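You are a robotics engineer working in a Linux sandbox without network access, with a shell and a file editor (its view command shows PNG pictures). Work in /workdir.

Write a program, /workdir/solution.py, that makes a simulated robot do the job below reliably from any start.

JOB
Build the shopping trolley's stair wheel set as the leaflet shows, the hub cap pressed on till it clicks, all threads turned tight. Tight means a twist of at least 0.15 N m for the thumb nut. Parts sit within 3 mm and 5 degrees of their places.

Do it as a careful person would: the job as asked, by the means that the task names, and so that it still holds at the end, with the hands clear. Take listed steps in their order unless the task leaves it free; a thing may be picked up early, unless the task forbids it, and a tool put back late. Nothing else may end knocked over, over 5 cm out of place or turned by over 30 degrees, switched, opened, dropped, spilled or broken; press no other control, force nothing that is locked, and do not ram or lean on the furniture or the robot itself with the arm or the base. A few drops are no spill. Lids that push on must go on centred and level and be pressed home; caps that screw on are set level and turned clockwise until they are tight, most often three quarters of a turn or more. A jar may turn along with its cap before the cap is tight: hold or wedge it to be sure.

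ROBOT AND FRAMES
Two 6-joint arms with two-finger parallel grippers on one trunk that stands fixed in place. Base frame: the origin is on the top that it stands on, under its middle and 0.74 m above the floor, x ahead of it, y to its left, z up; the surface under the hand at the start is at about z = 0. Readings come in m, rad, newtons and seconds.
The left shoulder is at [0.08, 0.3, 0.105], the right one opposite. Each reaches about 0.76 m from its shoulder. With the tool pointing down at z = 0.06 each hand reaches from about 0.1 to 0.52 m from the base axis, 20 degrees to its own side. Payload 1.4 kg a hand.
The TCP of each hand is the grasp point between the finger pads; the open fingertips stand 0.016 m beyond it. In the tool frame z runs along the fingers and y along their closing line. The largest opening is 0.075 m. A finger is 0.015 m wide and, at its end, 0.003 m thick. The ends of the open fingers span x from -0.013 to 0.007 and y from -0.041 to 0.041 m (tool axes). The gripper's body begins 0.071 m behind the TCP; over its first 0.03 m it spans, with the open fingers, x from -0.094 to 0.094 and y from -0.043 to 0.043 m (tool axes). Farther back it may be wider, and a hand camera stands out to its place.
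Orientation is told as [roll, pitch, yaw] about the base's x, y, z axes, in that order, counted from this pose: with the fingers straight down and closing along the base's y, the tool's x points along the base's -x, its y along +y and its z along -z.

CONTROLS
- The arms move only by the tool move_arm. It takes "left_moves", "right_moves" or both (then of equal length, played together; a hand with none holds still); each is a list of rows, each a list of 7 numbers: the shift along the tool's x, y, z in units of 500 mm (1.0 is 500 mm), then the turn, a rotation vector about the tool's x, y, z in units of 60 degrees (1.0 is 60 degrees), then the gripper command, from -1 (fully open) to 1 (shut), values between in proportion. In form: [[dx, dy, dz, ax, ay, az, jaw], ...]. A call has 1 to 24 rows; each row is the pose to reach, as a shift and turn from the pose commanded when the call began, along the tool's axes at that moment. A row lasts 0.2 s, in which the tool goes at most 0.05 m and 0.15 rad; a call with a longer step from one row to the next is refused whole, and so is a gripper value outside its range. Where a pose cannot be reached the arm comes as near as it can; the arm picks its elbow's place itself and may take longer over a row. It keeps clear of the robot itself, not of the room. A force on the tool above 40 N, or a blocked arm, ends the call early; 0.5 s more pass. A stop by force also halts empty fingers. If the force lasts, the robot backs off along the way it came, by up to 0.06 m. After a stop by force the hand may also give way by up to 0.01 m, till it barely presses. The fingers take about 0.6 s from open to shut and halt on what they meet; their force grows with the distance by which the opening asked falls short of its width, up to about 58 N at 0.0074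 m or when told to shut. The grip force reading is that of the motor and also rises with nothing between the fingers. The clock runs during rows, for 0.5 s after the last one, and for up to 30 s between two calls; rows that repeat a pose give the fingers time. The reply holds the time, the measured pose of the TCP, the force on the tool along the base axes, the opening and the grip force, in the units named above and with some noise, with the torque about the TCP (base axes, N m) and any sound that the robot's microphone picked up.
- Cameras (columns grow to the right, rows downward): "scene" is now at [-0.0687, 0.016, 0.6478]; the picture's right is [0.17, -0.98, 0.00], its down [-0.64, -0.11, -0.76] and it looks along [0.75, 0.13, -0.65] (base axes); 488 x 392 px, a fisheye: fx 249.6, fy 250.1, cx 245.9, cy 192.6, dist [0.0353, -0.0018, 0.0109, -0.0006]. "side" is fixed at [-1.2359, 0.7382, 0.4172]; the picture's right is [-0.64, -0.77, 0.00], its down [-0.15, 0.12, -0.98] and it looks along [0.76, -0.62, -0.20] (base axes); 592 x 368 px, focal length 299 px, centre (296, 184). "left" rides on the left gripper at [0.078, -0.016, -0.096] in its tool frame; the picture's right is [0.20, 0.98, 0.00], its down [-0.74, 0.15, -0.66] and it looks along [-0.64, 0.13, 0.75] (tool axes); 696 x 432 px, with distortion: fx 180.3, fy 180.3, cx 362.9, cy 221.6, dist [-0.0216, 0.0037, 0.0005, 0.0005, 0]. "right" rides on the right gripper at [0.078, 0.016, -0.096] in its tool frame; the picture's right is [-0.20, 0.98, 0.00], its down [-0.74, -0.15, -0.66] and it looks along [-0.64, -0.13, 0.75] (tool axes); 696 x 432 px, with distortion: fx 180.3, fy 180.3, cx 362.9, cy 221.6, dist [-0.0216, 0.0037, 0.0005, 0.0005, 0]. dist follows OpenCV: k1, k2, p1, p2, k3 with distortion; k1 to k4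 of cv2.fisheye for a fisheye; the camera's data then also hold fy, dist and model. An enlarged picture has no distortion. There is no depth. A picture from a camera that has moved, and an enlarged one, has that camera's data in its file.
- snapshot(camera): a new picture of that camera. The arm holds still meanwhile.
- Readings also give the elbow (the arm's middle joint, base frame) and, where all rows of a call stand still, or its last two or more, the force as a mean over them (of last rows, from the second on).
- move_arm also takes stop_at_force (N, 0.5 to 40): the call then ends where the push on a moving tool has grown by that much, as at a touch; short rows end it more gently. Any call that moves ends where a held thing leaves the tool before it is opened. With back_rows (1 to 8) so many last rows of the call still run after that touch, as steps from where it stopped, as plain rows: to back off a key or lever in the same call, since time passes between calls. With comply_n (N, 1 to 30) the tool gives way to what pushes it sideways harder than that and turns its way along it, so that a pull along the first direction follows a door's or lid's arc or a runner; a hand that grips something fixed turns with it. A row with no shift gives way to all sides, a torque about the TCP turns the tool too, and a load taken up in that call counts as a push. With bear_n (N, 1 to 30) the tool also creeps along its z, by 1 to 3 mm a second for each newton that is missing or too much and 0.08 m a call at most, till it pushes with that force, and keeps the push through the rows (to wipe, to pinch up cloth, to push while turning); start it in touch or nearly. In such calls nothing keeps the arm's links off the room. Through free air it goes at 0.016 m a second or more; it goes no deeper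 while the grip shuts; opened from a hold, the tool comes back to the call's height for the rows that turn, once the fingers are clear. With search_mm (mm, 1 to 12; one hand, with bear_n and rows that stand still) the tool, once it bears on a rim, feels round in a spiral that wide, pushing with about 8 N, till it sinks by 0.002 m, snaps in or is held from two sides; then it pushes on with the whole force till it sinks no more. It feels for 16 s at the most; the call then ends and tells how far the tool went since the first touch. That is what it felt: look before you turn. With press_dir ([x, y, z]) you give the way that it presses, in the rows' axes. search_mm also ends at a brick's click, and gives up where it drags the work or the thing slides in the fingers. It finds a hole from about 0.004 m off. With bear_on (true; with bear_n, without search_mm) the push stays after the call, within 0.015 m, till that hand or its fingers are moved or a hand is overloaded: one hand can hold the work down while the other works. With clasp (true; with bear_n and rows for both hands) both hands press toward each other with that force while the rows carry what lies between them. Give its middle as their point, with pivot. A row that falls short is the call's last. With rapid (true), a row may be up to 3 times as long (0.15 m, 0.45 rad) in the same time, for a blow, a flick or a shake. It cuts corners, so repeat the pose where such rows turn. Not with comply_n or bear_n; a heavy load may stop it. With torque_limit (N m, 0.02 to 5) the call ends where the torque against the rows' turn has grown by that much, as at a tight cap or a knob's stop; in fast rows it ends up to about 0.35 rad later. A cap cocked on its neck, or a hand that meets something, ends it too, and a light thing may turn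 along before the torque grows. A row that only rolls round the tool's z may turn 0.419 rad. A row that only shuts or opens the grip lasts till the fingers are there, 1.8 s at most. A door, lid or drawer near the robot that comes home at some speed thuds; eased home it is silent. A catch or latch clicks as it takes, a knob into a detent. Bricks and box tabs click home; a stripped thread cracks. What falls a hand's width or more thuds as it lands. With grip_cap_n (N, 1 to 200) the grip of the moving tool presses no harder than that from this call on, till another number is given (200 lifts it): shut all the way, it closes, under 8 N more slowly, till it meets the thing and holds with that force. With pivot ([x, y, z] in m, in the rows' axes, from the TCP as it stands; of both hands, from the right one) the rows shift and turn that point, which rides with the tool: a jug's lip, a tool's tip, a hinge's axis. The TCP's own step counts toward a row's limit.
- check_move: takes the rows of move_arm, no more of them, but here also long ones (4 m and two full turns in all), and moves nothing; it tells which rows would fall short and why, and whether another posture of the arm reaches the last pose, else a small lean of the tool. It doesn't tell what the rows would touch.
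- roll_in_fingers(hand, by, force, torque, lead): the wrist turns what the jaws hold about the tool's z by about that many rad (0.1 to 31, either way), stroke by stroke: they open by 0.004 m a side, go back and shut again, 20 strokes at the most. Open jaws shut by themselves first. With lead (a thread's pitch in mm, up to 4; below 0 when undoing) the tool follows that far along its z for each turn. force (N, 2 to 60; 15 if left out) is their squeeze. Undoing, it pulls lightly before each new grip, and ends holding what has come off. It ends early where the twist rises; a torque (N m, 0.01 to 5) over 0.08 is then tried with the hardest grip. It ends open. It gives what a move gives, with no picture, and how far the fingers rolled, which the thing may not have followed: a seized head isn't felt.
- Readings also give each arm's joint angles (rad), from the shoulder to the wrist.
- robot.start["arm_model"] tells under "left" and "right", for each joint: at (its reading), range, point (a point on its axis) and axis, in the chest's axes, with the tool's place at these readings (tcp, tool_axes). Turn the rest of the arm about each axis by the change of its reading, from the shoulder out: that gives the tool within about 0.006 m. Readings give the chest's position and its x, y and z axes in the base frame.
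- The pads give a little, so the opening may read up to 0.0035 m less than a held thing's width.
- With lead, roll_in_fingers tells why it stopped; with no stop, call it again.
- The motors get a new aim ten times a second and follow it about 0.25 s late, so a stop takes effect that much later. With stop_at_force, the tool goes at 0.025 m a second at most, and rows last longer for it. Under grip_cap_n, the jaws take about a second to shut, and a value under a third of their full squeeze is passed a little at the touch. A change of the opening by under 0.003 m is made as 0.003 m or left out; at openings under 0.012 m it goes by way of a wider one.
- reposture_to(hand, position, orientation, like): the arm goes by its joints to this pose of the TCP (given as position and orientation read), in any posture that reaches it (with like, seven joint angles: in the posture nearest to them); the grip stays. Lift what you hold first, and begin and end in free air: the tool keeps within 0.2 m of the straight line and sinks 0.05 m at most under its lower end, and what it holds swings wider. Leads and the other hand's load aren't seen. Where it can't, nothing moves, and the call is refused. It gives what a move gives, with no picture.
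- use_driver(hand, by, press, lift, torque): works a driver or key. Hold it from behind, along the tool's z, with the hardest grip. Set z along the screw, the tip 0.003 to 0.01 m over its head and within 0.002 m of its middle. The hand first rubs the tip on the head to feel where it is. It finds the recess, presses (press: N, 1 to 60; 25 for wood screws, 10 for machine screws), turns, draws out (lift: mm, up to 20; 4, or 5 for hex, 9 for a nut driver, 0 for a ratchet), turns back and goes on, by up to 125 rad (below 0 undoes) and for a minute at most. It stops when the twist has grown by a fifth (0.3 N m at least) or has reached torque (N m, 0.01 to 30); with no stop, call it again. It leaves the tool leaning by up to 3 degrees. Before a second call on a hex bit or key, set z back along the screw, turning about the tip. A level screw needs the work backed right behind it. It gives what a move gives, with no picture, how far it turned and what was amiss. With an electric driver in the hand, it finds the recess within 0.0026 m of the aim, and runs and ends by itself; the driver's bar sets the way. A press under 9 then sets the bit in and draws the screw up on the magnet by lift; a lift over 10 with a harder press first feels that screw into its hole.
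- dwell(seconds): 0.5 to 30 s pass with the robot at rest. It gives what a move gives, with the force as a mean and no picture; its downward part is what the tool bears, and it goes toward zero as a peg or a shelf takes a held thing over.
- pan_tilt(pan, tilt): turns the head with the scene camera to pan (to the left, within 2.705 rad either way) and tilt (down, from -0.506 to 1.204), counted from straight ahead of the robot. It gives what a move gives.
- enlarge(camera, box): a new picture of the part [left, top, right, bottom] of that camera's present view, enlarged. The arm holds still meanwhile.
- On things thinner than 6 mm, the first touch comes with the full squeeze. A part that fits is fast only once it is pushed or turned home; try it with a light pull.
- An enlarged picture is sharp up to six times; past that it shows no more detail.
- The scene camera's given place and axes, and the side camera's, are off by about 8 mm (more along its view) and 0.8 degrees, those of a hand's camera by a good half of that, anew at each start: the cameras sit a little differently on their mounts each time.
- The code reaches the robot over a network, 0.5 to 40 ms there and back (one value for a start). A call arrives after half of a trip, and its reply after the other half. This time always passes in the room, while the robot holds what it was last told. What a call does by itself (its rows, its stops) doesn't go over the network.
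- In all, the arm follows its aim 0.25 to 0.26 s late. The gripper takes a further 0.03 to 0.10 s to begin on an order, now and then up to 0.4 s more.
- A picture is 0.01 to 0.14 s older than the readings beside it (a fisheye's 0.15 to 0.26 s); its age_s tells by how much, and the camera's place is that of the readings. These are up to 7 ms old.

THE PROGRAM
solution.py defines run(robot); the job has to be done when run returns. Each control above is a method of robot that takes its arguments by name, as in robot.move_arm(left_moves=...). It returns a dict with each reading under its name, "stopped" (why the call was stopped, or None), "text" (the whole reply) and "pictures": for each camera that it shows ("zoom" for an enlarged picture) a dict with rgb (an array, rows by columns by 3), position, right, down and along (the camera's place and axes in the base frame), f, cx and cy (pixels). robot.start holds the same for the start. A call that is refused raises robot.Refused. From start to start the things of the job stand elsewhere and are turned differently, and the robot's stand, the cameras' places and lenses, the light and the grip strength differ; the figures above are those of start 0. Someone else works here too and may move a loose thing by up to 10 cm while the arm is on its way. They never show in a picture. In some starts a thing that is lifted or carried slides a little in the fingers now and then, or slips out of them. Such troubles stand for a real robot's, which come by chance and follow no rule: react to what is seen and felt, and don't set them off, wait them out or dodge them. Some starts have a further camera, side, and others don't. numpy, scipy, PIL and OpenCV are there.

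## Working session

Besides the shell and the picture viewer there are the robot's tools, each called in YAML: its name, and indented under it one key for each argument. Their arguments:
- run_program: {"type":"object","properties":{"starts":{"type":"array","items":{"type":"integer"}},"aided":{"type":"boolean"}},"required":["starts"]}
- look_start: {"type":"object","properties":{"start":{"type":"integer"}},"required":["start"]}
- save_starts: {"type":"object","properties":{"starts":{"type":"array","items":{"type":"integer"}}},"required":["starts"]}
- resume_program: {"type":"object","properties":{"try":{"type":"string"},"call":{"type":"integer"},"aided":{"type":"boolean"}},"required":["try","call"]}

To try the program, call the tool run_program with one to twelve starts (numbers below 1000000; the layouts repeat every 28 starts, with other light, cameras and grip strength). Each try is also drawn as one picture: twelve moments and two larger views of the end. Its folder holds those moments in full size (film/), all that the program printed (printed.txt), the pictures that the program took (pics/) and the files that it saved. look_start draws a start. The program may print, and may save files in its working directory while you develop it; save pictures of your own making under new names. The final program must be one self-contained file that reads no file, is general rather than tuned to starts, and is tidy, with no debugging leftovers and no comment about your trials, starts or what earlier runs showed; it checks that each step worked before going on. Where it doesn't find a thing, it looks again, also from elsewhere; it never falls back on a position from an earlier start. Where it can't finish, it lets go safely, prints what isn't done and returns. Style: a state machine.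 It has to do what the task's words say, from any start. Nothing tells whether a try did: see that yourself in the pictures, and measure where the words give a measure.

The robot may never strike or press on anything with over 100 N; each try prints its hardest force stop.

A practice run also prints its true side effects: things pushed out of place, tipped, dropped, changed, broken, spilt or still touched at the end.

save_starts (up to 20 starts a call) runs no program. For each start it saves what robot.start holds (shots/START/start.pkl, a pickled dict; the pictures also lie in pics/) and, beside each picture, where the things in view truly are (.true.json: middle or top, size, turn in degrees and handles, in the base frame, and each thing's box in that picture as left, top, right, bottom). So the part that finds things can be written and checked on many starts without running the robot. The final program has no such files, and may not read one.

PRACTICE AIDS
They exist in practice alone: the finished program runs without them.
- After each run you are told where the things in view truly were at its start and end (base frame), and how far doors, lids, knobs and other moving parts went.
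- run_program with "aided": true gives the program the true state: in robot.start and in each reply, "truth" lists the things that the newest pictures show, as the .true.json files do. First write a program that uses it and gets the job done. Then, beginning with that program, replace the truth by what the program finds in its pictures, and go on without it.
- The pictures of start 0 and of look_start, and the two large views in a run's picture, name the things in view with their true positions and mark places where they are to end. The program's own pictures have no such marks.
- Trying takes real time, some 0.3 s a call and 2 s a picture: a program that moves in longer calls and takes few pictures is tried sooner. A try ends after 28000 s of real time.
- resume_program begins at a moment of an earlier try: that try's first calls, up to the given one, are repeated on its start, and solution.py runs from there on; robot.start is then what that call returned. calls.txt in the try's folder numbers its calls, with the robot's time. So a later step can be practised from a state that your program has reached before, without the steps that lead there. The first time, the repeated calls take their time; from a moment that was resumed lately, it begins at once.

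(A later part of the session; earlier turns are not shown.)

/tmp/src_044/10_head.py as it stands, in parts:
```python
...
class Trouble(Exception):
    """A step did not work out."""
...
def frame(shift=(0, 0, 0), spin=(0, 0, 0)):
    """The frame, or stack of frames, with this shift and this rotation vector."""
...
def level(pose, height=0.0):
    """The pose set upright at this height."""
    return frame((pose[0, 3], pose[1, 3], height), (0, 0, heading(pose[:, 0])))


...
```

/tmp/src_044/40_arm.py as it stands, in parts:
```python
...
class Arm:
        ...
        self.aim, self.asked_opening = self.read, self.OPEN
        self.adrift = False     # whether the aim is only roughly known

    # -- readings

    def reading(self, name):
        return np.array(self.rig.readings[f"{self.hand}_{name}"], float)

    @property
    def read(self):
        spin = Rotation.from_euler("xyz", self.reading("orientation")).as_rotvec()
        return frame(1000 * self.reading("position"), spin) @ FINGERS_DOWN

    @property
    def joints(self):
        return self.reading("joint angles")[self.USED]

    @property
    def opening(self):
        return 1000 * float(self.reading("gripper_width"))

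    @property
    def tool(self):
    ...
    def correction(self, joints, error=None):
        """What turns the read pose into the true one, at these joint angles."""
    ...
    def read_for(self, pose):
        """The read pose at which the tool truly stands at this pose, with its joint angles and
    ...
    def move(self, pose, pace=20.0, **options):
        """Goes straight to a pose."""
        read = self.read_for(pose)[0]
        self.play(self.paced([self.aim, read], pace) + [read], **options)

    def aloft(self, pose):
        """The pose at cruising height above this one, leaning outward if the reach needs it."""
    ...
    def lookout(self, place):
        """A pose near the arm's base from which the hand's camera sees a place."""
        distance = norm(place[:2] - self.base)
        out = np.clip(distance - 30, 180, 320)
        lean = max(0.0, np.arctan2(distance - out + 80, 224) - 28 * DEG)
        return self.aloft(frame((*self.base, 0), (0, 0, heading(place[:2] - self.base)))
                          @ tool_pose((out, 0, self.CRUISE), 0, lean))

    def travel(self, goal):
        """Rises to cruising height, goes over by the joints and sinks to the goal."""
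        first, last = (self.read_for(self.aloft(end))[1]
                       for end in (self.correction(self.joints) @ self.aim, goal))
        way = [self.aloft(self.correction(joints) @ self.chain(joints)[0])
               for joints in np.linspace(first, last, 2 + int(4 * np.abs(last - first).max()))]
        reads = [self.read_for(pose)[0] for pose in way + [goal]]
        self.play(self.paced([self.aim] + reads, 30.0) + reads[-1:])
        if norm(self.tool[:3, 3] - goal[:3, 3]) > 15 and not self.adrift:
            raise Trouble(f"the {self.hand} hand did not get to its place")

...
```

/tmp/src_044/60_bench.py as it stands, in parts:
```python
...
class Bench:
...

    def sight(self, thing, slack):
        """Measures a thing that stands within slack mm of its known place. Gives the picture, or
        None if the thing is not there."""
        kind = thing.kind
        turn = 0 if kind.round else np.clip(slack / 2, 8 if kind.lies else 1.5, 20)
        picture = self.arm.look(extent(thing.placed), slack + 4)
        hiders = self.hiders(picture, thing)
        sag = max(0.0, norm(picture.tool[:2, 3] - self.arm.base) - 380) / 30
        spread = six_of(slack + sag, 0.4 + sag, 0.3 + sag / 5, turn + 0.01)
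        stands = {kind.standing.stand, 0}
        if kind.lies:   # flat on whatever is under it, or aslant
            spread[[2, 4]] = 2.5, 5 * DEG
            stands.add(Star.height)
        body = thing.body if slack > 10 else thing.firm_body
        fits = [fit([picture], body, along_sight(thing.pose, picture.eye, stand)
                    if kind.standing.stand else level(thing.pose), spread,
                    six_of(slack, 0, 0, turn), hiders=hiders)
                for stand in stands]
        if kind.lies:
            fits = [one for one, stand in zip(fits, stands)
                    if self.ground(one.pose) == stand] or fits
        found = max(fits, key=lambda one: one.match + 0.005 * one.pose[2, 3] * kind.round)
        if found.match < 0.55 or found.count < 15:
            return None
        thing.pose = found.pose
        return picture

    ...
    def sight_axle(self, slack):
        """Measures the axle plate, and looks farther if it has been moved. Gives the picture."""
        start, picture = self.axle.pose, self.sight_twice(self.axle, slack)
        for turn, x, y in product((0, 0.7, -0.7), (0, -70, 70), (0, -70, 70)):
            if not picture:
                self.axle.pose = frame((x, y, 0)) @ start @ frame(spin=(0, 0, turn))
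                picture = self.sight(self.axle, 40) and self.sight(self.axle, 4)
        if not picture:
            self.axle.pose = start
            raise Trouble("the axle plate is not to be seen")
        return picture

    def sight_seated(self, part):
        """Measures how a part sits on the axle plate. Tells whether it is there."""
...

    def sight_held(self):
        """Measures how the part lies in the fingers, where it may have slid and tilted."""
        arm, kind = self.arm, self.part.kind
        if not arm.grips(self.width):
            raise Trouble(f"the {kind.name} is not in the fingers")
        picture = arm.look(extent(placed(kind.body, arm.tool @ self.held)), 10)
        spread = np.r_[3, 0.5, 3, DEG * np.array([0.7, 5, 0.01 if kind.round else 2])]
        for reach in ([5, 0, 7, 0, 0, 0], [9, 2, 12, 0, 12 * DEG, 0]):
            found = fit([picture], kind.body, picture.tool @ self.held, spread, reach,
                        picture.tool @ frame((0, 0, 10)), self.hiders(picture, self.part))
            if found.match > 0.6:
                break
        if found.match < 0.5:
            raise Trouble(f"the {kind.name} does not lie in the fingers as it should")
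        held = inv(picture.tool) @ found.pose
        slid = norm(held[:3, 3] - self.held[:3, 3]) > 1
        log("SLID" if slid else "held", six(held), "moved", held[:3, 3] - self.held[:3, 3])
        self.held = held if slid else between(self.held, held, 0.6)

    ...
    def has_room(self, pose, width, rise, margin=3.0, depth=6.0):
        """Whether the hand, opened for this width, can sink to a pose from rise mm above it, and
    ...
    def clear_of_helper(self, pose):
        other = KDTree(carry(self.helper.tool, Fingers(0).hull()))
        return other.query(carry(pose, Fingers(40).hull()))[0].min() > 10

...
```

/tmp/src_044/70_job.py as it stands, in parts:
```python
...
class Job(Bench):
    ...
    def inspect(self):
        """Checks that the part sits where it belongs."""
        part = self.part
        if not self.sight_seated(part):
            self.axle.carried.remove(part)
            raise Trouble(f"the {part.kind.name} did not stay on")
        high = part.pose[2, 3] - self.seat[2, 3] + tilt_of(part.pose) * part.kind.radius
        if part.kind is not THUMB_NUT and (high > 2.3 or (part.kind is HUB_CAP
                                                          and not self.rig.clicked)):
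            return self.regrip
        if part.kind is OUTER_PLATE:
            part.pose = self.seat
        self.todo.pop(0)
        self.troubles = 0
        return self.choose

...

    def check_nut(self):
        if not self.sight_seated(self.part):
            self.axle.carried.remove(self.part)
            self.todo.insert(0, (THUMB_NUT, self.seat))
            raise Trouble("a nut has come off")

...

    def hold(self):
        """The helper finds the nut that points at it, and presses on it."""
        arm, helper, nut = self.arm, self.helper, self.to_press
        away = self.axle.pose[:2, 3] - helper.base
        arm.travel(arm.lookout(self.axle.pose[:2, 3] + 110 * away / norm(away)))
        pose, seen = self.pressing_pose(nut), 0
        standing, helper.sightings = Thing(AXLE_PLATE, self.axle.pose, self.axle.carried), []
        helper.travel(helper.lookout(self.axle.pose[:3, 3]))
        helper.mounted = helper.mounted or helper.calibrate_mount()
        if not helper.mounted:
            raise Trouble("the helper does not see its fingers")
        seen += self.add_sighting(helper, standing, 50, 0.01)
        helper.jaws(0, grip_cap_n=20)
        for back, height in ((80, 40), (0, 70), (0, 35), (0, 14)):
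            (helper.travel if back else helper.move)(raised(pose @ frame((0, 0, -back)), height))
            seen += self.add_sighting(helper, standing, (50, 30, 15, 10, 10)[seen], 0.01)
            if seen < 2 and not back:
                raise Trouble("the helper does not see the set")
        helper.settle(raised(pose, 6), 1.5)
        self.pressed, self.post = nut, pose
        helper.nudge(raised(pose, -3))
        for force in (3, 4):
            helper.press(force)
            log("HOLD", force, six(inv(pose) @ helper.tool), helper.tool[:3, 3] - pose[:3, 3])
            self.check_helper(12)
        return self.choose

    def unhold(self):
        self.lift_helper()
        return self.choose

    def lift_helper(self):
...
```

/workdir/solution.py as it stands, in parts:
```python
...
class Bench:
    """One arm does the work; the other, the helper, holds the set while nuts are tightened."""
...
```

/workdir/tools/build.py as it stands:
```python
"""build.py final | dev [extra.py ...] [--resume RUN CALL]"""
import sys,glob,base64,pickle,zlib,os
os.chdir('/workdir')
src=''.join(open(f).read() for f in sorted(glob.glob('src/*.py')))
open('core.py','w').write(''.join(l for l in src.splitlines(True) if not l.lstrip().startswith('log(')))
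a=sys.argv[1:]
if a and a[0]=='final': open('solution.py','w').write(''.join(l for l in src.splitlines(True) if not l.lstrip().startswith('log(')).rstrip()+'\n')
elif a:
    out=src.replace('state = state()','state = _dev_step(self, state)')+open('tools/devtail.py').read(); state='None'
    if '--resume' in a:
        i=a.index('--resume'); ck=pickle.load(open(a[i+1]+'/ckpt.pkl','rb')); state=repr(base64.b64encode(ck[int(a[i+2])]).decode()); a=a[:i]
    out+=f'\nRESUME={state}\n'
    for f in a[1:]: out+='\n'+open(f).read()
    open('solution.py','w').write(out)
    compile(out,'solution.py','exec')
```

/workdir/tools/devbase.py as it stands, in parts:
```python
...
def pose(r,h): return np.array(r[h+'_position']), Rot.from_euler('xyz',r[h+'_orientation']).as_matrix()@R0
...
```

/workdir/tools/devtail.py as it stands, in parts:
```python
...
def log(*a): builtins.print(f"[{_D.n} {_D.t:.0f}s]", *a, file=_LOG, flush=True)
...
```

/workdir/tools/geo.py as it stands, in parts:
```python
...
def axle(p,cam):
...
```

```bash
cd /workdir; python3 - <<'E'
def sub(f,a,b):
    s=open(f).read(); assert s.count(a)==1,(f,a,s.count(a)); open(f,'w').write(s.replace(a,b))
A,B,J='src/40_arm.py','src/60_bench.py','src/70_job.py'
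sub(A,'''    @property
    def push(self):''','''    @property
    def aimed(self):
        """The pose that the tool would have if the joints did not trail."""
        return self.correction(self.joints) @ self.aim

    @property
    def push(self):''')
sub(A,'''        first, last = (self.read_for(self.aloft(end))[1]
                       for end in (self.correction(self.joints) @ self.aim, goal))
''','''        first, last = (self.read_for(self.aloft(end))[1] for end in (self.aimed, goal))
''')
sub(B,'''    def sight(self, thing, slack):
        """Measures a thing that stands within slack mm of its known place. Gives the picture, or
        None if the thing is not there."""''','''    def sight(self, thing, slack, least=0.55):
        """Measures a thing that stands within slack mm of its known place. Gives the picture, or
        None if less than the least share of its edges is there."""''')
sub(B,'if found.match < 0.55 or found.count < 15:','if found.match < least or found.count < 15:')
sub(B,'picture = self.sight(self.axle, 40) and self.sight(self.axle, 4)','picture = self.sight(self.axle, 40, 0.33) and self.sight(self.axle, 8)')
sub(B,'''    def sight_held(self):''','''    def find_seated(self, part):
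        """Like sight_seated, for a hand that is clear above the seat. A part that does not show,
        as a black nut before a tyre, is looked for again with the hand turned round it."""
        arm, start, axis = self.arm, self.arm.aimed, level(self.axle.pose @ self.seat)
        found = self.sight_seated(part)
        for turn in (1.2, -1.2, 0.6, -0.6):
            way = axis @ frame(spin=np.outer((0.5, 1), (0, 0, turn))) @ inv(axis) @ start
            if not found and all(self.clear_of_helper(pose)
                                 and self.has_room(pose, part.kind.width, 0) for pose in way):
                arm.move(way[-1])
                found = self.sight_seated(part)
                arm.move(start)
        return found

    def sight_held(self):''')
sub(J,'''        if not self.sight_seated(part):
            self.axle.carried.remove(part)
            raise Trouble(f"the {part.kind.name} did not stay on")''','''        if not self.find_seated(part):
            self.axle.carried.remove(part)
            raise Trouble(f"the {part.kind.name} did not stay on")''')
sub(J,'''    def check_nut(self):
        if not self.sight_seated(self.part):''','''    def check_nut(self):
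        if not self.find_seated(self.part):''')
sub(J,'''    def hold(self):
        """The helper finds the nut that points at it, and presses on it."""
        arm, helper, nut = self.arm, self.helper, self.to_press
        away = self.axle.pose[:2, 3] - helper.base
        arm.travel(arm.lookout(self.axle.pose[:2, 3] + 110 * away / norm(away)))
''','''    def make_way(self):
        """Takes the working hand out of the helper's way."""
        away = self.axle.pose[:2, 3] - self.helper.base
        self.arm.travel(self.arm.lookout(self.axle.pose[:2, 3] + 110 * away / norm(away)))

    def hold(self):
        """The helper finds the nut that points at it, and presses on it."""
        helper, nut = self.helper, self.to_press
        self.make_way()
''')
sub(J,'''    def unhold(self):
        self.lift_helper()''','''    def unhold(self):
        self.make_way()
        self.lift_helper()''')
E
sed -n '/def hold/,/def unhold/p' src/70_job.py | grep -n "arm\b"; cat src/10_head.py | sed -n 1,98p; sed -n 80,140p tools/devtail.py
```

```text
"""Builds the shopping trolley's stair wheel set.

The leaflet's order: spacer tube, three bushes, three wheels, outer plate, three thumb nuts and the
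hub cap, all onto the axle plate.

The head camera finds the parts. A hand's camera then calibrates its arm on them and measures, by
fitting edge models, both the part in the fingers and the place that it goes to. One arm does the
work. The other holds the set down while the nuts are tightened.

Lengths are in mm and angles in rad. A frame is a 4 x 4 matrix.
"""
from collections import namedtuple
from dataclasses import dataclass, field
from itertools import islice, product

import cv2
import numpy as np
from numpy.linalg import inv, norm
from scipy.ndimage import distance_transform_edt, gaussian_filter1d, maximum_filter, median_filter
from scipy.optimize import least_squares
from scipy.spatial import KDTree
from scipy.spatial.transform import Rotation

DEG = np.pi / 180
THIRD = 2 * np.pi / 3


class Trouble(Exception):
    """A step did not work out."""


# ---------------------------------------------------------------------------------------------
# Frames
# ---------------------------------------------------------------------------------------------

def frame(shift=(0, 0, 0), spin=(0, 0, 0)):
    """The frame, or stack of frames, with this shift and this rotation vector."""
    shift, spin = np.broadcast_arrays(np.array(shift, float), np.array(spin, float))
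    result = np.tile(np.eye(4), shift.shape[:-1] + (1, 1))
    result[..., :3, :3] = Rotation.from_rotvec(spin.copy()).as_matrix()
    result[..., :3, 3] = shift
    return result


def offset(step):
    """The frame of six numbers: shift and rotation vector."""
    step = np.asarray(step, float)
    return frame(step[..., :3], step[..., 3:])


def offset_of(pose):
    return np.r_[pose[:3, 3], Rotation.from_matrix(pose[:3, :3]).as_rotvec()]


def carry(pose, points):
    """Points, given in a frame, in that frame's parent."""
    return np.asarray(points, float) @ pose[:3, :3].T + pose[:3, 3]


def raised(pose, height):
    return frame((0, 0, height)) @ pose


def between(start, end, share):
    """The frame that lies this share of the straight way from start to end."""
    return start @ offset(share * offset_of(inv(start) @ end))


def heading(vector):
    return np.arctan2(vector[1], vector[0])


def wrapped(angle, period=2 * np.pi):
    return (angle + period / 2) % period - period / 2


def tilt_of(pose):
    return np.arccos(np.clip(pose[2, 2], -1, 1))


def level(pose, height=0.0):
    """The pose set upright at this height."""
    return frame((pose[0, 3], pose[1, 3], height), (0, 0, heading(pose[:, 0])))


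def apart(one, other):
    """The distance of two frames, seen from above."""
    return norm(one[:2, 3] - other[:2, 3])


FINGERS_DOWN = frame(spin=(0, np.pi, 0))


def tool_pose(place, yaw, lean=0.0):
    """The tool pointing down, its camera looking toward yaw, its fingers leaning that way."""
    return frame(place, (0, 0, yaw)) @ frame(spin=(0, -lean, 0)) @ FINGERS_DOWN


            if not k.round: c[:2] -= 15 * np.array([np.cos(yaw), np.sin(yaw)])
            out.append(Thing(k, frame((c[0], c[1], 1000 * t["foot_top_z"][0]), (0, 0, yaw))))
    return out
def truth_of(job, thing):
    pose = job.axle.pose @ thing.pose if job.axle and thing in job.axle.carried else thing.pose
    same = [t for t in truth_things(_D.truth) if t.kind is thing.kind.standing]
    if not same: return "T?"
    t = min(same, key=lambda t: apart(t.pose, pose)); d = pose[:3, 3] - t.pose[:3, 3]
    return "T(%.0f,%.0f,%.1f|z%.0f y%.0f)" % (*d, t.pose[2, 3], heading(t.pose[:, 0]) / DEG)
def show_truth(*names):
    for t in _D.truth:
        if t["name"] in names: log("  TRUTH", t["name"], t["centre"], "yaw", t["yaw"], "tilt", t["tilt"], t["foot_top_z"])
def run(robot):
    P = _Proxy(robot); _D.truth = robot.start.get("truth", [])
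    try:
        if RESUME:
            job, name, _D.n = _loads(base64.b64decode(RESUME), P); job.rig.readings = robot.start if "left_position" in robot.start else job.rig.readings
            _D.job = job; job.run(getattr(job, globals().get("RESUME_STATE", name)))
        else:
            _D.job = job = Job(P); job.run(job.survey)
    except (Exception, _Spent):
        log(traceback.format_exc()); builtins.print(traceback.format_exc()[-900:])
    finally:
        pickle.dump(_D.ck, open("ckpt.pkl", "wb")); open("fits.bin", "wb").write(_dumps(_FITS))
        log("cpu", time.process_time(), "real", time.time() - _T0, "calls", _D.used)
```

```bash
cd /workdir; cat > tools/x_miss.py <<'E'
_seated = Bench.sight_seated
def _forced(self, part):
    found = _seated(self, part)
    f = sys._getframe(1)
    if f.f_code.co_name == "find_seated":
        if "turn" not in f.f_locals:
            log("FIRST LOOK", part.kind.name, found, "-> forced miss"); return False
        log("SECOND LOOK", part.kind.name, f.f_locals["turn"], found)
    return found
Bench.sight_seated = _forced
DEV_BUDGET = 1900; DEV_MINUTES = 130
E
python3 tools/build.py final && python3 tools/lint.py solution.py; cp solution.py tools/solution_046.py; python3 tools/build.py dev tools/x_miss.py
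```

```text
unused []
undefined []
attr set never read ['__doc__']
local unused edges {'eye'}
long []
```

run_program:
  starts: [1026,1025,1033,1029,1027,1031]

```text
start 1026: the program ran to its end; ended at 1350 s after 1169 calls; force stops 0; side effects: none; picture: runs/045_start1026/film.png
truly, at the start (base frame, m): axle plate middle [0.234, 0.333, 0.032], turned -83.0 degrees; spacer tube middle [0.207, 0.031, 0.033], turned 179.0 degrees; brass bush middle [0.211, 0.181, 0.033], turned 179.0 degrees; trolley wheel middle [0.264, 0.462, 0.02], turned 179.0 degrees; brass bush middle [0.21, 0.133, 0.033], turned 179.0 degrees; trolley wheel middle [0.216, 0.582, 0.02], turned -179.0 degrees; brass bush middle [0.209, 0.085, 0.033], turned 179.0 degrees; trolley wheel middle [0.365, 0.551, 0.02], turned -164.0 degrees; outer plate middle [0.388, 0.099, 0.01], turned -87.0 degrees; thumb nut middle [0.372, 0.47, 0.009], turned 179.0 degrees; thumb nut middle [0.441, 0.373, 0.009], turned -164.0 degrees; thumb nut middle [0.365, 0.346, 0.009], turned 171.0 degrees; hub cap middle [0.368, -0.038, 0.008], turned 177.0 degrees; centre post middle [0.42, -0.305, 0.04], turned 180.0 degrees; flan mould middle [0.35, -0.26, 0.025], turned 180.0 degrees; carrying knob middle [0.43, -0.22, 0.011], turned -180.0 degrees
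truly, at the end (base frame, m): axle plate middle [0.249, 0.311, 0.032], turned 155.0 degrees; spacer tube middle [0.255, 0.325, 0.028], turned 123.0 degrees; trolley wheel middle [0.231, 0.27, 0.027], turned 30.0 degrees; trolley wheel middle [0.315, 0.331, 0.027], turned 28.0 degrees; trolley wheel middle [0.219, 0.374, 0.027], turned 28.0 degrees; outer plate middle [0.249, 0.311, 0.058], turned 156.0 degrees; thumb nut middle [0.315, 0.33, 0.064], turned 166.0 degrees; thumb nut middle [0.22, 0.374, 0.064], turned 173.0 degrees; thumb nut middle [0.23, 0.27, 0.064], turned 154.0 degrees; hub cap middle [0.255, 0.325, 0.065], turned 162.0 degrees; leaflet middle [0.597, 0.23, 0.133], turned -97.0 degrees; centre post middle [0.42, -0.305, 0.04], turned 180.0 degrees; flan mould middle [0.35, -0.26, 0.025], turned 180.0 degrees; flan mould middle [0.26, -0.26, 0.025], turned 180.0 degrees; flan mould middle [0.35, -0.17, 0.025], turned 180.0 degrees; peg board middle [0.209, 0.103, 0.012], turned -92.0 degrees
A thumb nut is tight: it holds 0.30 N m.
A thumb nut is tight: it holds 0.30 N m.
A thumb nut is tight: it holds 0.29 N m.

start 1025: the program ran to its end; ended at 1342 s after 1152 calls; force stops 0; side effects: none; picture: runs/045_start1025/film.png
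truly, at the start (base frame, m): axle plate middle [0.301, -0.203, 0.032], turned -99.0 degrees; spacer tube middle [0.252, -0.531, 0.033], turned -164.0 degrees; brass bush middle [0.21, -0.387, 0.033], turned -164.0 degrees; trolley wheel middle [0.131, -0.061, 0.02], turned -160.0 degrees; brass bush middle [0.223, -0.433, 0.033], turned -164.0 degrees; trolley wheel middle [0.26, 0.077, 0.02], turned 168.0 degrees; brass bush middle [0.237, -0.479, 0.033], turned -164.0 degrees; trolley wheel middle [0.372, 0.045, 0.02], turned 168.0 degrees; outer plate middle [0.376, -0.383, 0.01], turned -81.0 degrees; thumb nut middle [0.43, -0.106, 0.009], turned -170.0 degrees; thumb nut middle [0.285, -0.021, 0.009], turned 178.0 degrees; thumb nut middle [0.317, -0.08, 0.009], turned 157.0 degrees; hub cap middle [0.359, -0.494, 0.008], turned -169.0 degrees; flan mould middle [0.26, -0.67, 0.025], turned 180.0 degrees; flan mould middle [0.26, -0.76, 0.025], turned 180.0 degrees; flan mould middle [0.35, -0.67, 0.025], turned 180.0 degrees
truly, at the end (base frame, m): axle plate middle [0.251, -0.213, 0.032], turned 136.0 degrees; spacer tube middle [0.261, -0.203, 0.028], turned 144.0 degrees; trolley wheel middle [0.32, -0.217, 0.027], turned 39.0 degrees; trolley wheel middle [0.245, -0.145, 0.027], turned -54.0 degrees; trolley wheel middle [0.22, -0.246, 0.027], turned 13.0 degrees; outer plate middle [0.25, -0.214, 0.058], turned 136.0 degrees; thumb nut middle [0.22, -0.245, 0.064], turned 160.0 degrees; thumb nut middle [0.245, -0.144, 0.064], turned 123.0 degrees; thumb nut middle [0.32, -0.217, 0.064], turned 123.0 degrees; hub cap middle [0.261, -0.203, 0.065], turned -111.0 degrees; leaflet middle [0.593, -0.159, 0.133], turned -86.0 degrees; peg board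 middle [0.232, -0.462, 0.012], turned -74.0 degrees
A thumb nut is tight: it holds 0.30 N m.
A thumb nut is tight: it holds 0.30 N m.
A thumb nut is tight: it holds 0.41 N m.

start 1033: the program ran to its end; ended at 1421 s after 1229 calls; force stops 0; side effects: none; picture: runs/045_start1033/film.png
truly, at the start (base frame, m): axle plate middle [0.305, 0.171, 0.032], turned -88.0 degrees; spacer tube middle [0.186, 0.029, 0.033], turned -146.0 degrees; brass bush middle [0.102, 0.153, 0.033], turned -146.0 degrees; trolley wheel middle [0.253, 0.375, 0.02], turned 153.0 degrees; brass bush middle [0.129, 0.113, 0.033], turned -146.0 degrees; trolley wheel middle [0.225, 0.488, 0.02], turned 165.0 degrees; brass bush middle [0.156, 0.074, 0.033], turned -146.0 degrees; trolley wheel middle [0.446, 0.479, 0.02], turned -172.0 degrees; outer plate middle [0.306, 0.016, 0.01], turned -96.0 degrees; thumb nut middle [0.365, 0.35, 0.009], turned 160.0 degrees; thumb nut middle [0.421, 0.21, 0.009], turned 162.0 degrees; thumb nut middle [0.452, 0.304, 0.009], turned 145.0 degrees; hub cap middle [0.432, -0.064, 0.008], turned 157.0 degrees; flan mould middle [0.35, -0.27, 0.025], turned 180.0 degrees; carrying knob middle [0.43, -0.32, 0.011], turned -180.0 degrees; flan mould middle [0.35, -0.36, 0.025], turned 180.0 degrees
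truly, at the end (base frame, m): axle plate middle [0.288, 0.153, 0.032], turned 141.0 degrees; spacer tube middle [0.299, 0.165, 0.028], turned 134.0 degrees; trolley wheel middle [0.26, 0.118, 0.027], turned -3.0 degrees; trolley wheel middle [0.358, 0.156, 0.028], turned -15.0 degrees; trolley wheel middle [0.276, 0.222, 0.028], turned -26.0 degrees; outer plate middle [0.289, 0.153, 0.058], turned 142.0 degrees; thumb nut middle [0.26, 0.119, 0.064], turned 114.0 degrees; thumb nut middle [0.357, 0.156, 0.064], turned 150.0 degrees; thumb nut middle [0.276, 0.221, 0.064], turned 62.0 degrees; hub cap middle [0.298, 0.165, 0.065], turned 172.0 degrees; leaflet middle [0.613, 0.244, 0.133], turned -88.0 degrees; flan mould middle [0.35, -0.27, 0.025], turned 180.0 degrees; flan mould middle [0.35, -0.36, 0.025], turned 180.0 degrees; flan mould middle [0.26, -0.27, 0.025], turned 180.0 degrees; carrying knob middle [0.43, -0.32, 0.011], turned -180.0 degrees; centre post middle [0.42, -0.405, 0.04], turned 180.0 degrees
In 'approach': the thumb nut is no longer where it was.
A thumb nut is tight: it holds 0.28 N m.
A thumb nut is tight: it holds 0.28 N m.
A thumb nut is tight: it holds 0.39 N m.

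start 1029: the program ran to its end; ended at 1407 s after 1224 calls; force stops 0; side effects: none; picture: runs/045_start1029/film.png
truly, at the start (base frame, m): axle plate middle [0.23, 0.189, 0.032], turned -69.0 degrees; spacer tube middle [0.11, -0.098, 0.033], turned 146.0 degrees; brass bush middle [0.193, 0.027, 0.033], turned 146.0 degrees; trolley wheel middle [0.242, 0.374, 0.02], turned -163.0 degrees; brass bush middle [0.167, -0.013, 0.033], turned 146.0 degrees; trolley wheel middle [0.242, 0.507, 0.02], turned 170.0 degrees; brass bush middle [0.14, -0.053, 0.033], turned 146.0 degrees; trolley wheel middle [0.357, 0.497, 0.02], turned 166.0 degrees; outer plate middle [0.403, 0.016, 0.01], turned -81.0 degrees; thumb nut middle [0.444, 0.258, 0.009], turned 163.0 degrees; thumb nut middle [0.321, 0.359, 0.009], turned 176.0 degrees; thumb nut middle [0.395, 0.275, 0.009], turned -165.0 degrees; hub cap middle [0.433, -0.119, 0.008], turned 145.0 degrees; flan mould middle [0.35, -0.27, 0.025], turned 180.0 degrees; carrying knob middle [0.43, -0.32, 0.011], turned -180.0 degrees; flan mould middle [0.35, -0.36, 0.025], turned 180.0 degrees
truly, at the end (base frame, m): axle plate middle [0.231, 0.153, 0.032], turned 148.0 degrees; spacer tube middle [0.24, 0.167, 0.028], turned 93.0 degrees; trolley wheel middle [0.208, 0.115, 0.027], turned 45.0 degrees; trolley wheel middle [0.3, 0.165, 0.027], turned 22.0 degrees; trolley wheel middle [0.212, 0.219, 0.028], turned -17.0 degrees; outer plate middle [0.231, 0.153, 0.058], turned 148.0 degrees; thumb nut middle [0.211, 0.219, 0.064], turned 117.0 degrees; thumb nut middle [0.208, 0.116, 0.064], turned 134.0 degrees; thumb nut middle [0.3, 0.164, 0.064], turned -180.0 degrees; hub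 cap middle [0.24, 0.166, 0.065], turned 156.0 degrees; leaflet middle [0.613, 0.302, 0.133], turned -86.0 degrees; flan mould middle [0.35, -0.27, 0.025], turned 180.0 degrees; flan mould middle [0.35, -0.36, 0.025], turned 180.0 degrees; flan mould middle [0.26, -0.27, 0.025], turned 180.0 degrees; centre post middle [0.42, -0.405, 0.04], turned 180.0 degrees; carrying knob middle [0.43, -0.32, 0.011], turned -180.0 degrees
A thumb nut is tight: it holds 0.32 N m.
A thumb nut is tight: it holds 0.28 N m.
A thumb nut is tight: it holds 0.30 N m.
In 'push_home': the place is out of the left arm's reach.

start 1027: the program ran to its end; ended at 1293 s after 1098 calls; force stops 0; side effects: none; picture: runs/045_start1027/film.png
truly, at the start (base frame, m): axle plate middle [0.32, 0.274, 0.032], turned -87.0 degrees; spacer tube middle [0.172, -0.016, 0.033], turned 168.0 degrees; brass bush middle [0.203, 0.131, 0.033], turned 168.0 degrees; trolley wheel middle [0.144, 0.425, 0.02], turned -154.0 degrees; brass bush middle [0.193, 0.084, 0.033], turned 168.0 degrees; trolley wheel middle [0.239, 0.602, 0.02], turned -173.0 degrees; brass bush middle [0.183, 0.037, 0.033], turned 168.0 degrees; trolley wheel middle [0.364, 0.549, 0.02], turned 152.0 degrees; outer plate middle [0.366, 0.117, 0.01], turned -84.0 degrees; thumb nut middle [0.26, 0.394, 0.009], turned -175.0 degrees; thumb nut middle [0.261, 0.478, 0.009], turned 171.0 degrees; thumb nut middle [0.406, 0.439, 0.009], turned 164.0 degrees; hub cap middle [0.467, 0.011, 0.008], turned -167.0 degrees; centre post middle [0.42, -0.305, 0.04], turned 180.0 degrees; flan mould middle [0.35, -0.26, 0.025], turned 180.0 degrees; carrying knob middle [0.43, -0.22, 0.011], turned -180.0 degrees
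truly, at the end (base frame, m): axle plate middle [0.308, 0.259, 0.032], turned 154.0 degrees; spacer tube middle [0.315, 0.273, 0.028], turned 115.0 degrees; trolley wheel middle [0.289, 0.219, 0.027], turned 10.0 degrees; trolley wheel middle [0.375, 0.277, 0.027], turned 14.0 degrees; trolley wheel middle [0.281, 0.322, 0.027], turned -27.0 degrees; outer plate middle [0.309, 0.259, 0.058], turned 154.0 degrees; thumb nut middle [0.289, 0.219, 0.064], turned 138.0 degrees; thumb nut middle [0.375, 0.277, 0.064], turned 118.0 degrees; thumb nut middle [0.282, 0.323, 0.064], turned 102.0 degrees; hub cap middle [0.316, 0.272, 0.065], turned -137.0 degrees; leaflet middle [0.567, 0.389, 0.133], turned -89.0 degrees; centre post middle [0.42, -0.305, 0.04], turned 180.0 degrees; flan mould middle [0.35, -0.26, 0.025], turned 180.0 degrees; flan mould middle [0.35, -0.17, 0.025], turned 180.0 degrees; flan mould middle [0.26, -0.26, 0.025], turned 180.0 degrees; carrying knob middle [0.43, -0.22, 0.011], turned -180.0 degrees
A thumb nut is tight: it holds 0.34 N m.
A thumb nut is tight: it holds 0.30 N m.
A thumb nut is tight: it holds 0.29 N m.

start 1031: the program ran to its end; ended at 1403 s after 1180 calls; force stops 0; side effects: none; picture: runs/045_start1031/film.png
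truly, at the start (base frame, m): axle plate middle [0.222, 0.309, 0.032], turned -105.0 degrees; spacer tube middle [0.21, 0.021, 0.033], turned -152.0 degrees; brass bush middle [0.14, 0.154, 0.033], turned -152.0 degrees; trolley wheel middle [0.245, 0.456, 0.02], turned 176.0 degrees; brass bush middle [0.163, 0.111, 0.033], turned -152.0 degrees; trolley wheel middle [0.255, 0.631, 0.02], turned 155.0 degrees; brass bush middle [0.185, 0.069, 0.033], turned -152.0 degrees; trolley wheel middle [0.424, 0.555, 0.02], turned -176.0 degrees; outer plate middle [0.384, 0.118, 0.01], turned -70.0 degrees; thumb nut middle [0.412, 0.366, 0.009], turned 178.0 degrees; thumb nut middle [0.353, 0.374, 0.009], turned 154.0 degrees; thumb nut middle [0.477, 0.37, 0.009], turned -151.0 degrees; hub cap middle [0.33, -0.056, 0.008], turned 172.0 degrees; centre post middle [0.42, -0.305, 0.04], turned 180.0 degrees; flan mould middle [0.35, -0.26, 0.025], turned 180.0 degrees; carrying knob middle [0.43, -0.22, 0.011], turned -180.0 degrees
truly, at the end (base frame, m): axle plate middle [0.257, 0.305, 0.032], turned 162.0 degrees; spacer tube middle [0.262, 0.319, 0.028], turned 165.0 degrees; trolley wheel middle [0.321, 0.332, 0.027], turned 48.0 degrees; trolley wheel middle [0.222, 0.364, 0.027], turned -8.0 degrees; trolley wheel middle [0.244, 0.261, 0.027], turned -42.0 degrees; outer plate middle [0.258, 0.305, 0.058], turned 162.0 degrees; thumb nut middle [0.222, 0.364, 0.064], turned 148.0 degrees; thumb nut middle [0.321, 0.332, 0.064], turned 149.0 degrees; thumb nut middle [0.244, 0.262, 0.064], turned -165.0 degrees; hub cap middle [0.262, 0.32, 0.065], turned 177.0 degrees; leaflet middle [0.629, 0.236, 0.133], turned -93.0 degrees; flan mould middle [0.35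, -0.26, 0.025], turned 180.0 degrees; centre post middle [0.42, -0.305, 0.04], turned 180.0 degrees; flan mould middle [0.26, -0.26, 0.025], turned 180.0 degrees; flan mould middle [0.35, -0.17, 0.025], turned 180.0 degrees; carrying knob middle [0.43, -0.22, 0.011], turned -180.0 degrees
A thumb nut is tight: it holds 0.40 N m.
A thumb nut is tight: it holds 0.40 N m.
A thumb nut is tight: it holds 0.34 N m.
```

```bash
cd /workdir; python3 tools/build.py final; grep -h "FIRST LOOK" runs/045*/dev.txt | sed 's/.*FIRST LOOK //' | sort | uniq -c; grep -h "SECOND LOOK" runs/045*/dev.txt | sed 's/.*SECOND LOOK //' | sort | uniq -c; awk '/STATE approach hub cap/{f=1} f' runs/045_start1029/dev.txt | grep -v "  fit" | awk '/STATE bring/{f=1} f' | cut -c1-260 | head -70
```

```text
     18 brass bush True -> forced miss
      7 hub cap True -> forced miss
      6 outer plate True -> forced miss
      6 spacer tube True -> forced miss
     55 thumb nut True -> forced miss
     19 wheel True -> forced miss
     18 brass bush 1.2 True
      7 hub cap 1.2 True
      6 outer plate 1.2 True
      6 spacer tube 1.2 True
     36 thumb nut -1.2 True
     19 thumb nut 1.2 True
     19 wheel 1.2 True
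[1165 1339s] STATE bring hub cap
[1167 1344s]     move_arm 21  [243.3 171.6  96.5] F [1.5, -0.3, 0.8] M [0.02, 0.03, 0.0] w 32.3 46.3  
[1168 1344s] held [   6.33   -0.16   19.18  -61.2  -138.59   16.06] moved [ 0.   -0.09 -0.  ]
[1169 1344s] STATE align hub cap
[1169 1344s] foot [-1.25  0.31 79.97  0.24  0.18 -0.23] push 0.8
[1169 1344s] foot [-1.25  0.31 79.97  0.24  0.18 -0.23] push 0.8
[1170 1346s]     move_arm 3  [244.8 171.1  91.6] F [-0.1, -1.3, 0.4] M [0.03, 0.0, 0.05] w 32.3 46.2  
[1171 1346s] foot [-0.49 -1.29 75.27 -0.32 -0.15 -0.01] push 0.4
[1171 1346s] foot [-0.49 -1.29 75.27 -0.32 -0.15 -0.01] push 0.4
[1172 1347s]     move_arm 2  [245.  173.   86.4] F [0.1, -0.1, 0.8] M [0.03, 0.09, -0.05] w 32.3 45.8  
[1173 1347s] foot [ 0.47  1.56 70.28  0.19 -0.24  0.22] push 0.8
[1173 1347s] foot [ 0.47  1.56 70.28  0.19 -0.24  0.22] push 0.8
[1174 1348s]     move_arm 2  [244.6 172.6  86. ] F [-0.2, 0.8, -0.2] M [0.03, -0.01, 0.02] w 32.3 46.3  
[1175 1348s] foot [-0.08  1.01 69.96  0.03  0.14  0.05] push -0.2
[1175 1348s] foot [-0.08  1.01 69.96  0.03  0.14  0.05] push -0.2
[1176 1349s]     move_arm 2  [244.3 172.   85.8] F [-0.5, 1.8, -0.2] M [0.01, -0.02, 0.01] w 32.3 45.7  
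[1177 1349s] foot [-0.17  0.79 69.7   0.03  0.14  0.05] push -0.2
[1178 1349s] held [   6.19   -0.1    19.4   -61.23 -138.62   16.15] moved [-0.14  0.03  0.23]
[1178 1349s] foot [-0.07  0.7  69.62  0.06  0.12  0.07] push -0.2
[1178 1349s] STATE enter hub cap
[1178 1349s] foot [-0.07  0.7  69.62  0.06  0.12  0.07] push -0.2
[1178 1349s] foot [-0.07  0.7  69.62  0.06  0.12  0.07] push -0.2
[1179 1350s]     move_arm 2  [244.6 171.4  85.9] F [0.5, -0.6, 1.9] M [-0.03, 0.03, 0.04] w 32.3 46.6  
[1179 1350s] foot [ 0.16 -0.03 69.77 -0.12 -0.03  0.13] push 1.9
[1179 1350s] foot [ 0.16 -0.03 69.77 -0.12 -0.03  0.13] push 1.9
[1180 1351s]     move_arm 2  [244.2 171.4  83.4] F [0.8, 0.2, 0.7] M [-0.02, 0.03, 0.01] w 32.3 45.8  
[1180 1351s] foot [-0.26  0.09 67.25 -0.03  0.05  0.13] push 0.7
[1180 1351s] foot [-0.26  0.09 67.25 -0.03  0.05  0.13] push 0.7
[1181 1352s]     move_arm 2  [245.6 171.3  80.8] F [-0.2, -0.7, 0.3] M [-0.01, 0.02, 0.03] w 32.3 46.8  
[1181 1352s] foot [ 1.17 -0.27 64.71 -0.13 -0.11 -0.08] push 0.3
[1181 1352s] foot [ 1.17 -0.27 64.71 -0.13 -0.11 -0.08] push 0.3
[1181 1352s] STATE push_home hub cap
[1181 1352s] foot [ 1.17 -0.27 64.71 -0.13 -0.11 -0.08] push 0.3
[1181 1352s] foot [ 1.17 -0.27 64.71 -0.13 -0.11 -0.08] push 0.3
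[1182 1353s]     move_arm 3  [245.2 171.   72.7] F [1.6, -0.1, 2.2] M [0.03, 0.06, -0.02] w 32.3 46.2  
[1182 1353s] foot [ 0.79 -0.38 56.62 -0.15 -0.25 -0.08] push 2.2
[1182 1353s] foot [ 0.79 -0.38 56.62 -0.15 -0.25 -0.08] push 2.2
[1183 1354s]     move_arm 2  [245.2 170.6  72.6] F [0.9, 0.9, 4.7] M [0.04, 0.06, -0.04] w 32.3 46.5  
[1183 1354s] foot [ 0.72 -0.8  56.55 -0.26 -0.47 -0.19] push 4.7
[1184 1356s]     move_arm 5  [245.3 171.3  72.2] F [-3.1, 1.6, 6.5] M [-0.04, 0.01, 0.01] w 32.3 46.1  
[1184 1356s] foot [ 1.02 -0.11 56.15 -0.09 -0.51 -0.05] push 6.5
[1185 1357s]     move_arm 5  [245.1 171.9  71.6] F [-1.7, 1.0, 11.3] M [0.01, 0.04, 0.03] w 32.3 45.1  
[1185 1357s] foot [ 0.98  0.58 55.53  0.03 -0.48  0.09] push 11.3
[1186 1358s]     move_arm 5  [245.1 171.9  71.6] F [-1.2, 1.1, 10.4] M [0.02, 0.05, 0.03] w 32.3 46.1  left hand out of reach, approached as far as the arm can: row 1 (row 1: the arm would meet the robot's body; short by 0.003 m and 0.017 rad)
[1186 1358s] PRINT In 'push_home': the place is out of the left arm's reach.
[1186 1358s] STATE recover hub cap
[1187 1359s]     move_arm 4  [242.7 173.5  72.7] F [-0.2, 0.9, 1.9] M [-0.05, -0.09, 0.03] w 32.3 46.3  
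[1188 1360s]     move_arm 2  [240.9 174.6  73.5] F [-0.1, -0.3, 1.7] M [-0.03, -0.12, 0.01] w 32.3 45.9  
[1188 1360s] STATE release hub cap
[1188 1360s] foot [-3.14  4.76 56.61  2.43  1.57  0.09] push 1.7
[1189 1361s]     move_arm 1  [233.8 179.4  70.4] F [1.3, -0.5, 0.8] M [-0.01, -0.07, 0.02] w 46.2 0.0  
[1190 1363s]     move_arm 5  [217.9 190.4  93.8] F [-0.5, 1.1, -2.1] M [-0.02, -0.01, 0.0] w 46.2 0.1  
[1190 1363s] STATE inspect hub cap
[1191 1363s] SITS hub cap [-0.4   0.14  1.52 -0.4  -0.01 -0.  ] T?
[1191 1363s] FIRST LOOK hub cap True -> forced miss
[1194 1366s]     move_arm 15  [215.5 173.7  96.3] F [-0.2, 0.6, -0.9] M [0.01, 0.03, -0.03] w 46.2 0.0  
[1195 1366s] SITS hub cap [-0.13  0.43  0.68 -0.21 -0.46 -0.  ] T?
[1195 1366s] SECOND LOOK hub cap 1.2 True
[1196 1370s]     move_arm 15  [218.9 190.2  94.9] F [0.4, -0.5, 0.0] M [0.05, -0.04, 0.03] w 46.2 0.1  
[1196 1370s] STATE regrip hub cap
[1197 1372s]     move_arm 6  [228.2 182.  101.7] F [-3.3, 0.9, -1.9] M [0.02, -0.1, 0.05] w 46.2 0.0  
[1198 1374s]     move_arm 6  [226.2 182.9  75.1] F [-0.8, -0.6, 3.1] M [0.0, -0.1, -0.03] w 46.2 0.0  
[1199 1375s]     move_arm 5  [236.8 175.2  74.6] F [-0.6, -0.5, -1.4] M [0.06, 0.06, -0.01] w 46.2 0.0  
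[1200 1376s]     move_arm 3  [244.8 169.1  77.2] F [-0.9, -1.2, -1.0] M [0.01, 0.03, 0.01] w 46.2 0.1  
[1201 1377s]     move_arm 2  [244.  171.1  78.4] F [0.1, -0.1, -0.3] M [-0.03, 0.01, -0.01] w 46.2 0.1  
[1202 1378s]     move_arm 2  [242.6 171.7  79.4] F [-2.0, 1.6, -0.8] M [0.0, 0.0, 0.04] w 46.2 0.0  
[1203 1380s]     move_arm 1 {'grip_cap_n': 58} [243.  171.9  79.4] F [0.0, -0.2, 0.4] M [-0.05, 0.0, -0.03] w 32.5 57.4  
[1203 1380s] STATE push_home hub cap
[1203 1380s] foot [-0.17  0.45 56.68 -0.09 -0.29  0.46] push 0.4
[1203 1380s] foot [-0.17  0.45 56.68 -0.09 -0.29  0.46] push 0.4
```

```bash
cd /workdir; awk '/STATE regrip hub cap/{f=1} f' runs/045_start1029/dev.txt | grep -E "STATE|heard|SITS|PRINT" | cut -c1-220; grep -c "heard:.*\(snap\|click\)" runs/045*/dev.txt; cmp solution.py tools/solution_046.py && echo final-build; python3 tools/lint.py solution.py; grep -n "log(\|truth\|open(" solution.py; cp -r src /tmp/src_046
```

```text
[1196 1370s] STATE regrip hub cap
[1203 1380s] STATE push_home hub cap
[1209 1386s]     move_arm 3  [242.8 171.1  76.9] F [0.4, 0.0, 22.1] M [-0.08, 0.08, 0.03] w 32.5 57.9  heard: snap
[1211 1389s] STATE release hub cap
[1213 1392s] STATE inspect hub cap
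[1214 1392s] SITS hub cap [ 0.04 -0.09  0.45 -0.17  0.14  0.  ] T?
[1218 1396s] SITS hub cap [ 0.08  0.03  0.39 -0.23 -0.01 -0.  ] T?
[1219 1399s] STATE choose hub cap
[1221 1404s] STATE finish 
runs/045_start1025/dev.txt:1
runs/045_start1026/dev.txt:1
runs/045_start1027/dev.txt:1
runs/045_start1029/dev.txt:1
runs/045_start1031/dev.txt:1
runs/045_start1033/dev.txt:1
final-build
unused []
undefined []
attr set never read ['__doc__']
local unused edges {'eye'}
long []
445:        shade = np.log(cv2.GaussianBlur(self.rgb, (0, 0), max(0.5, blur / 3)) + 25)
609:    shade = np.log(cv2.GaussianBlur(picture.rgb, (0, 0), 1.0) + 6)
```

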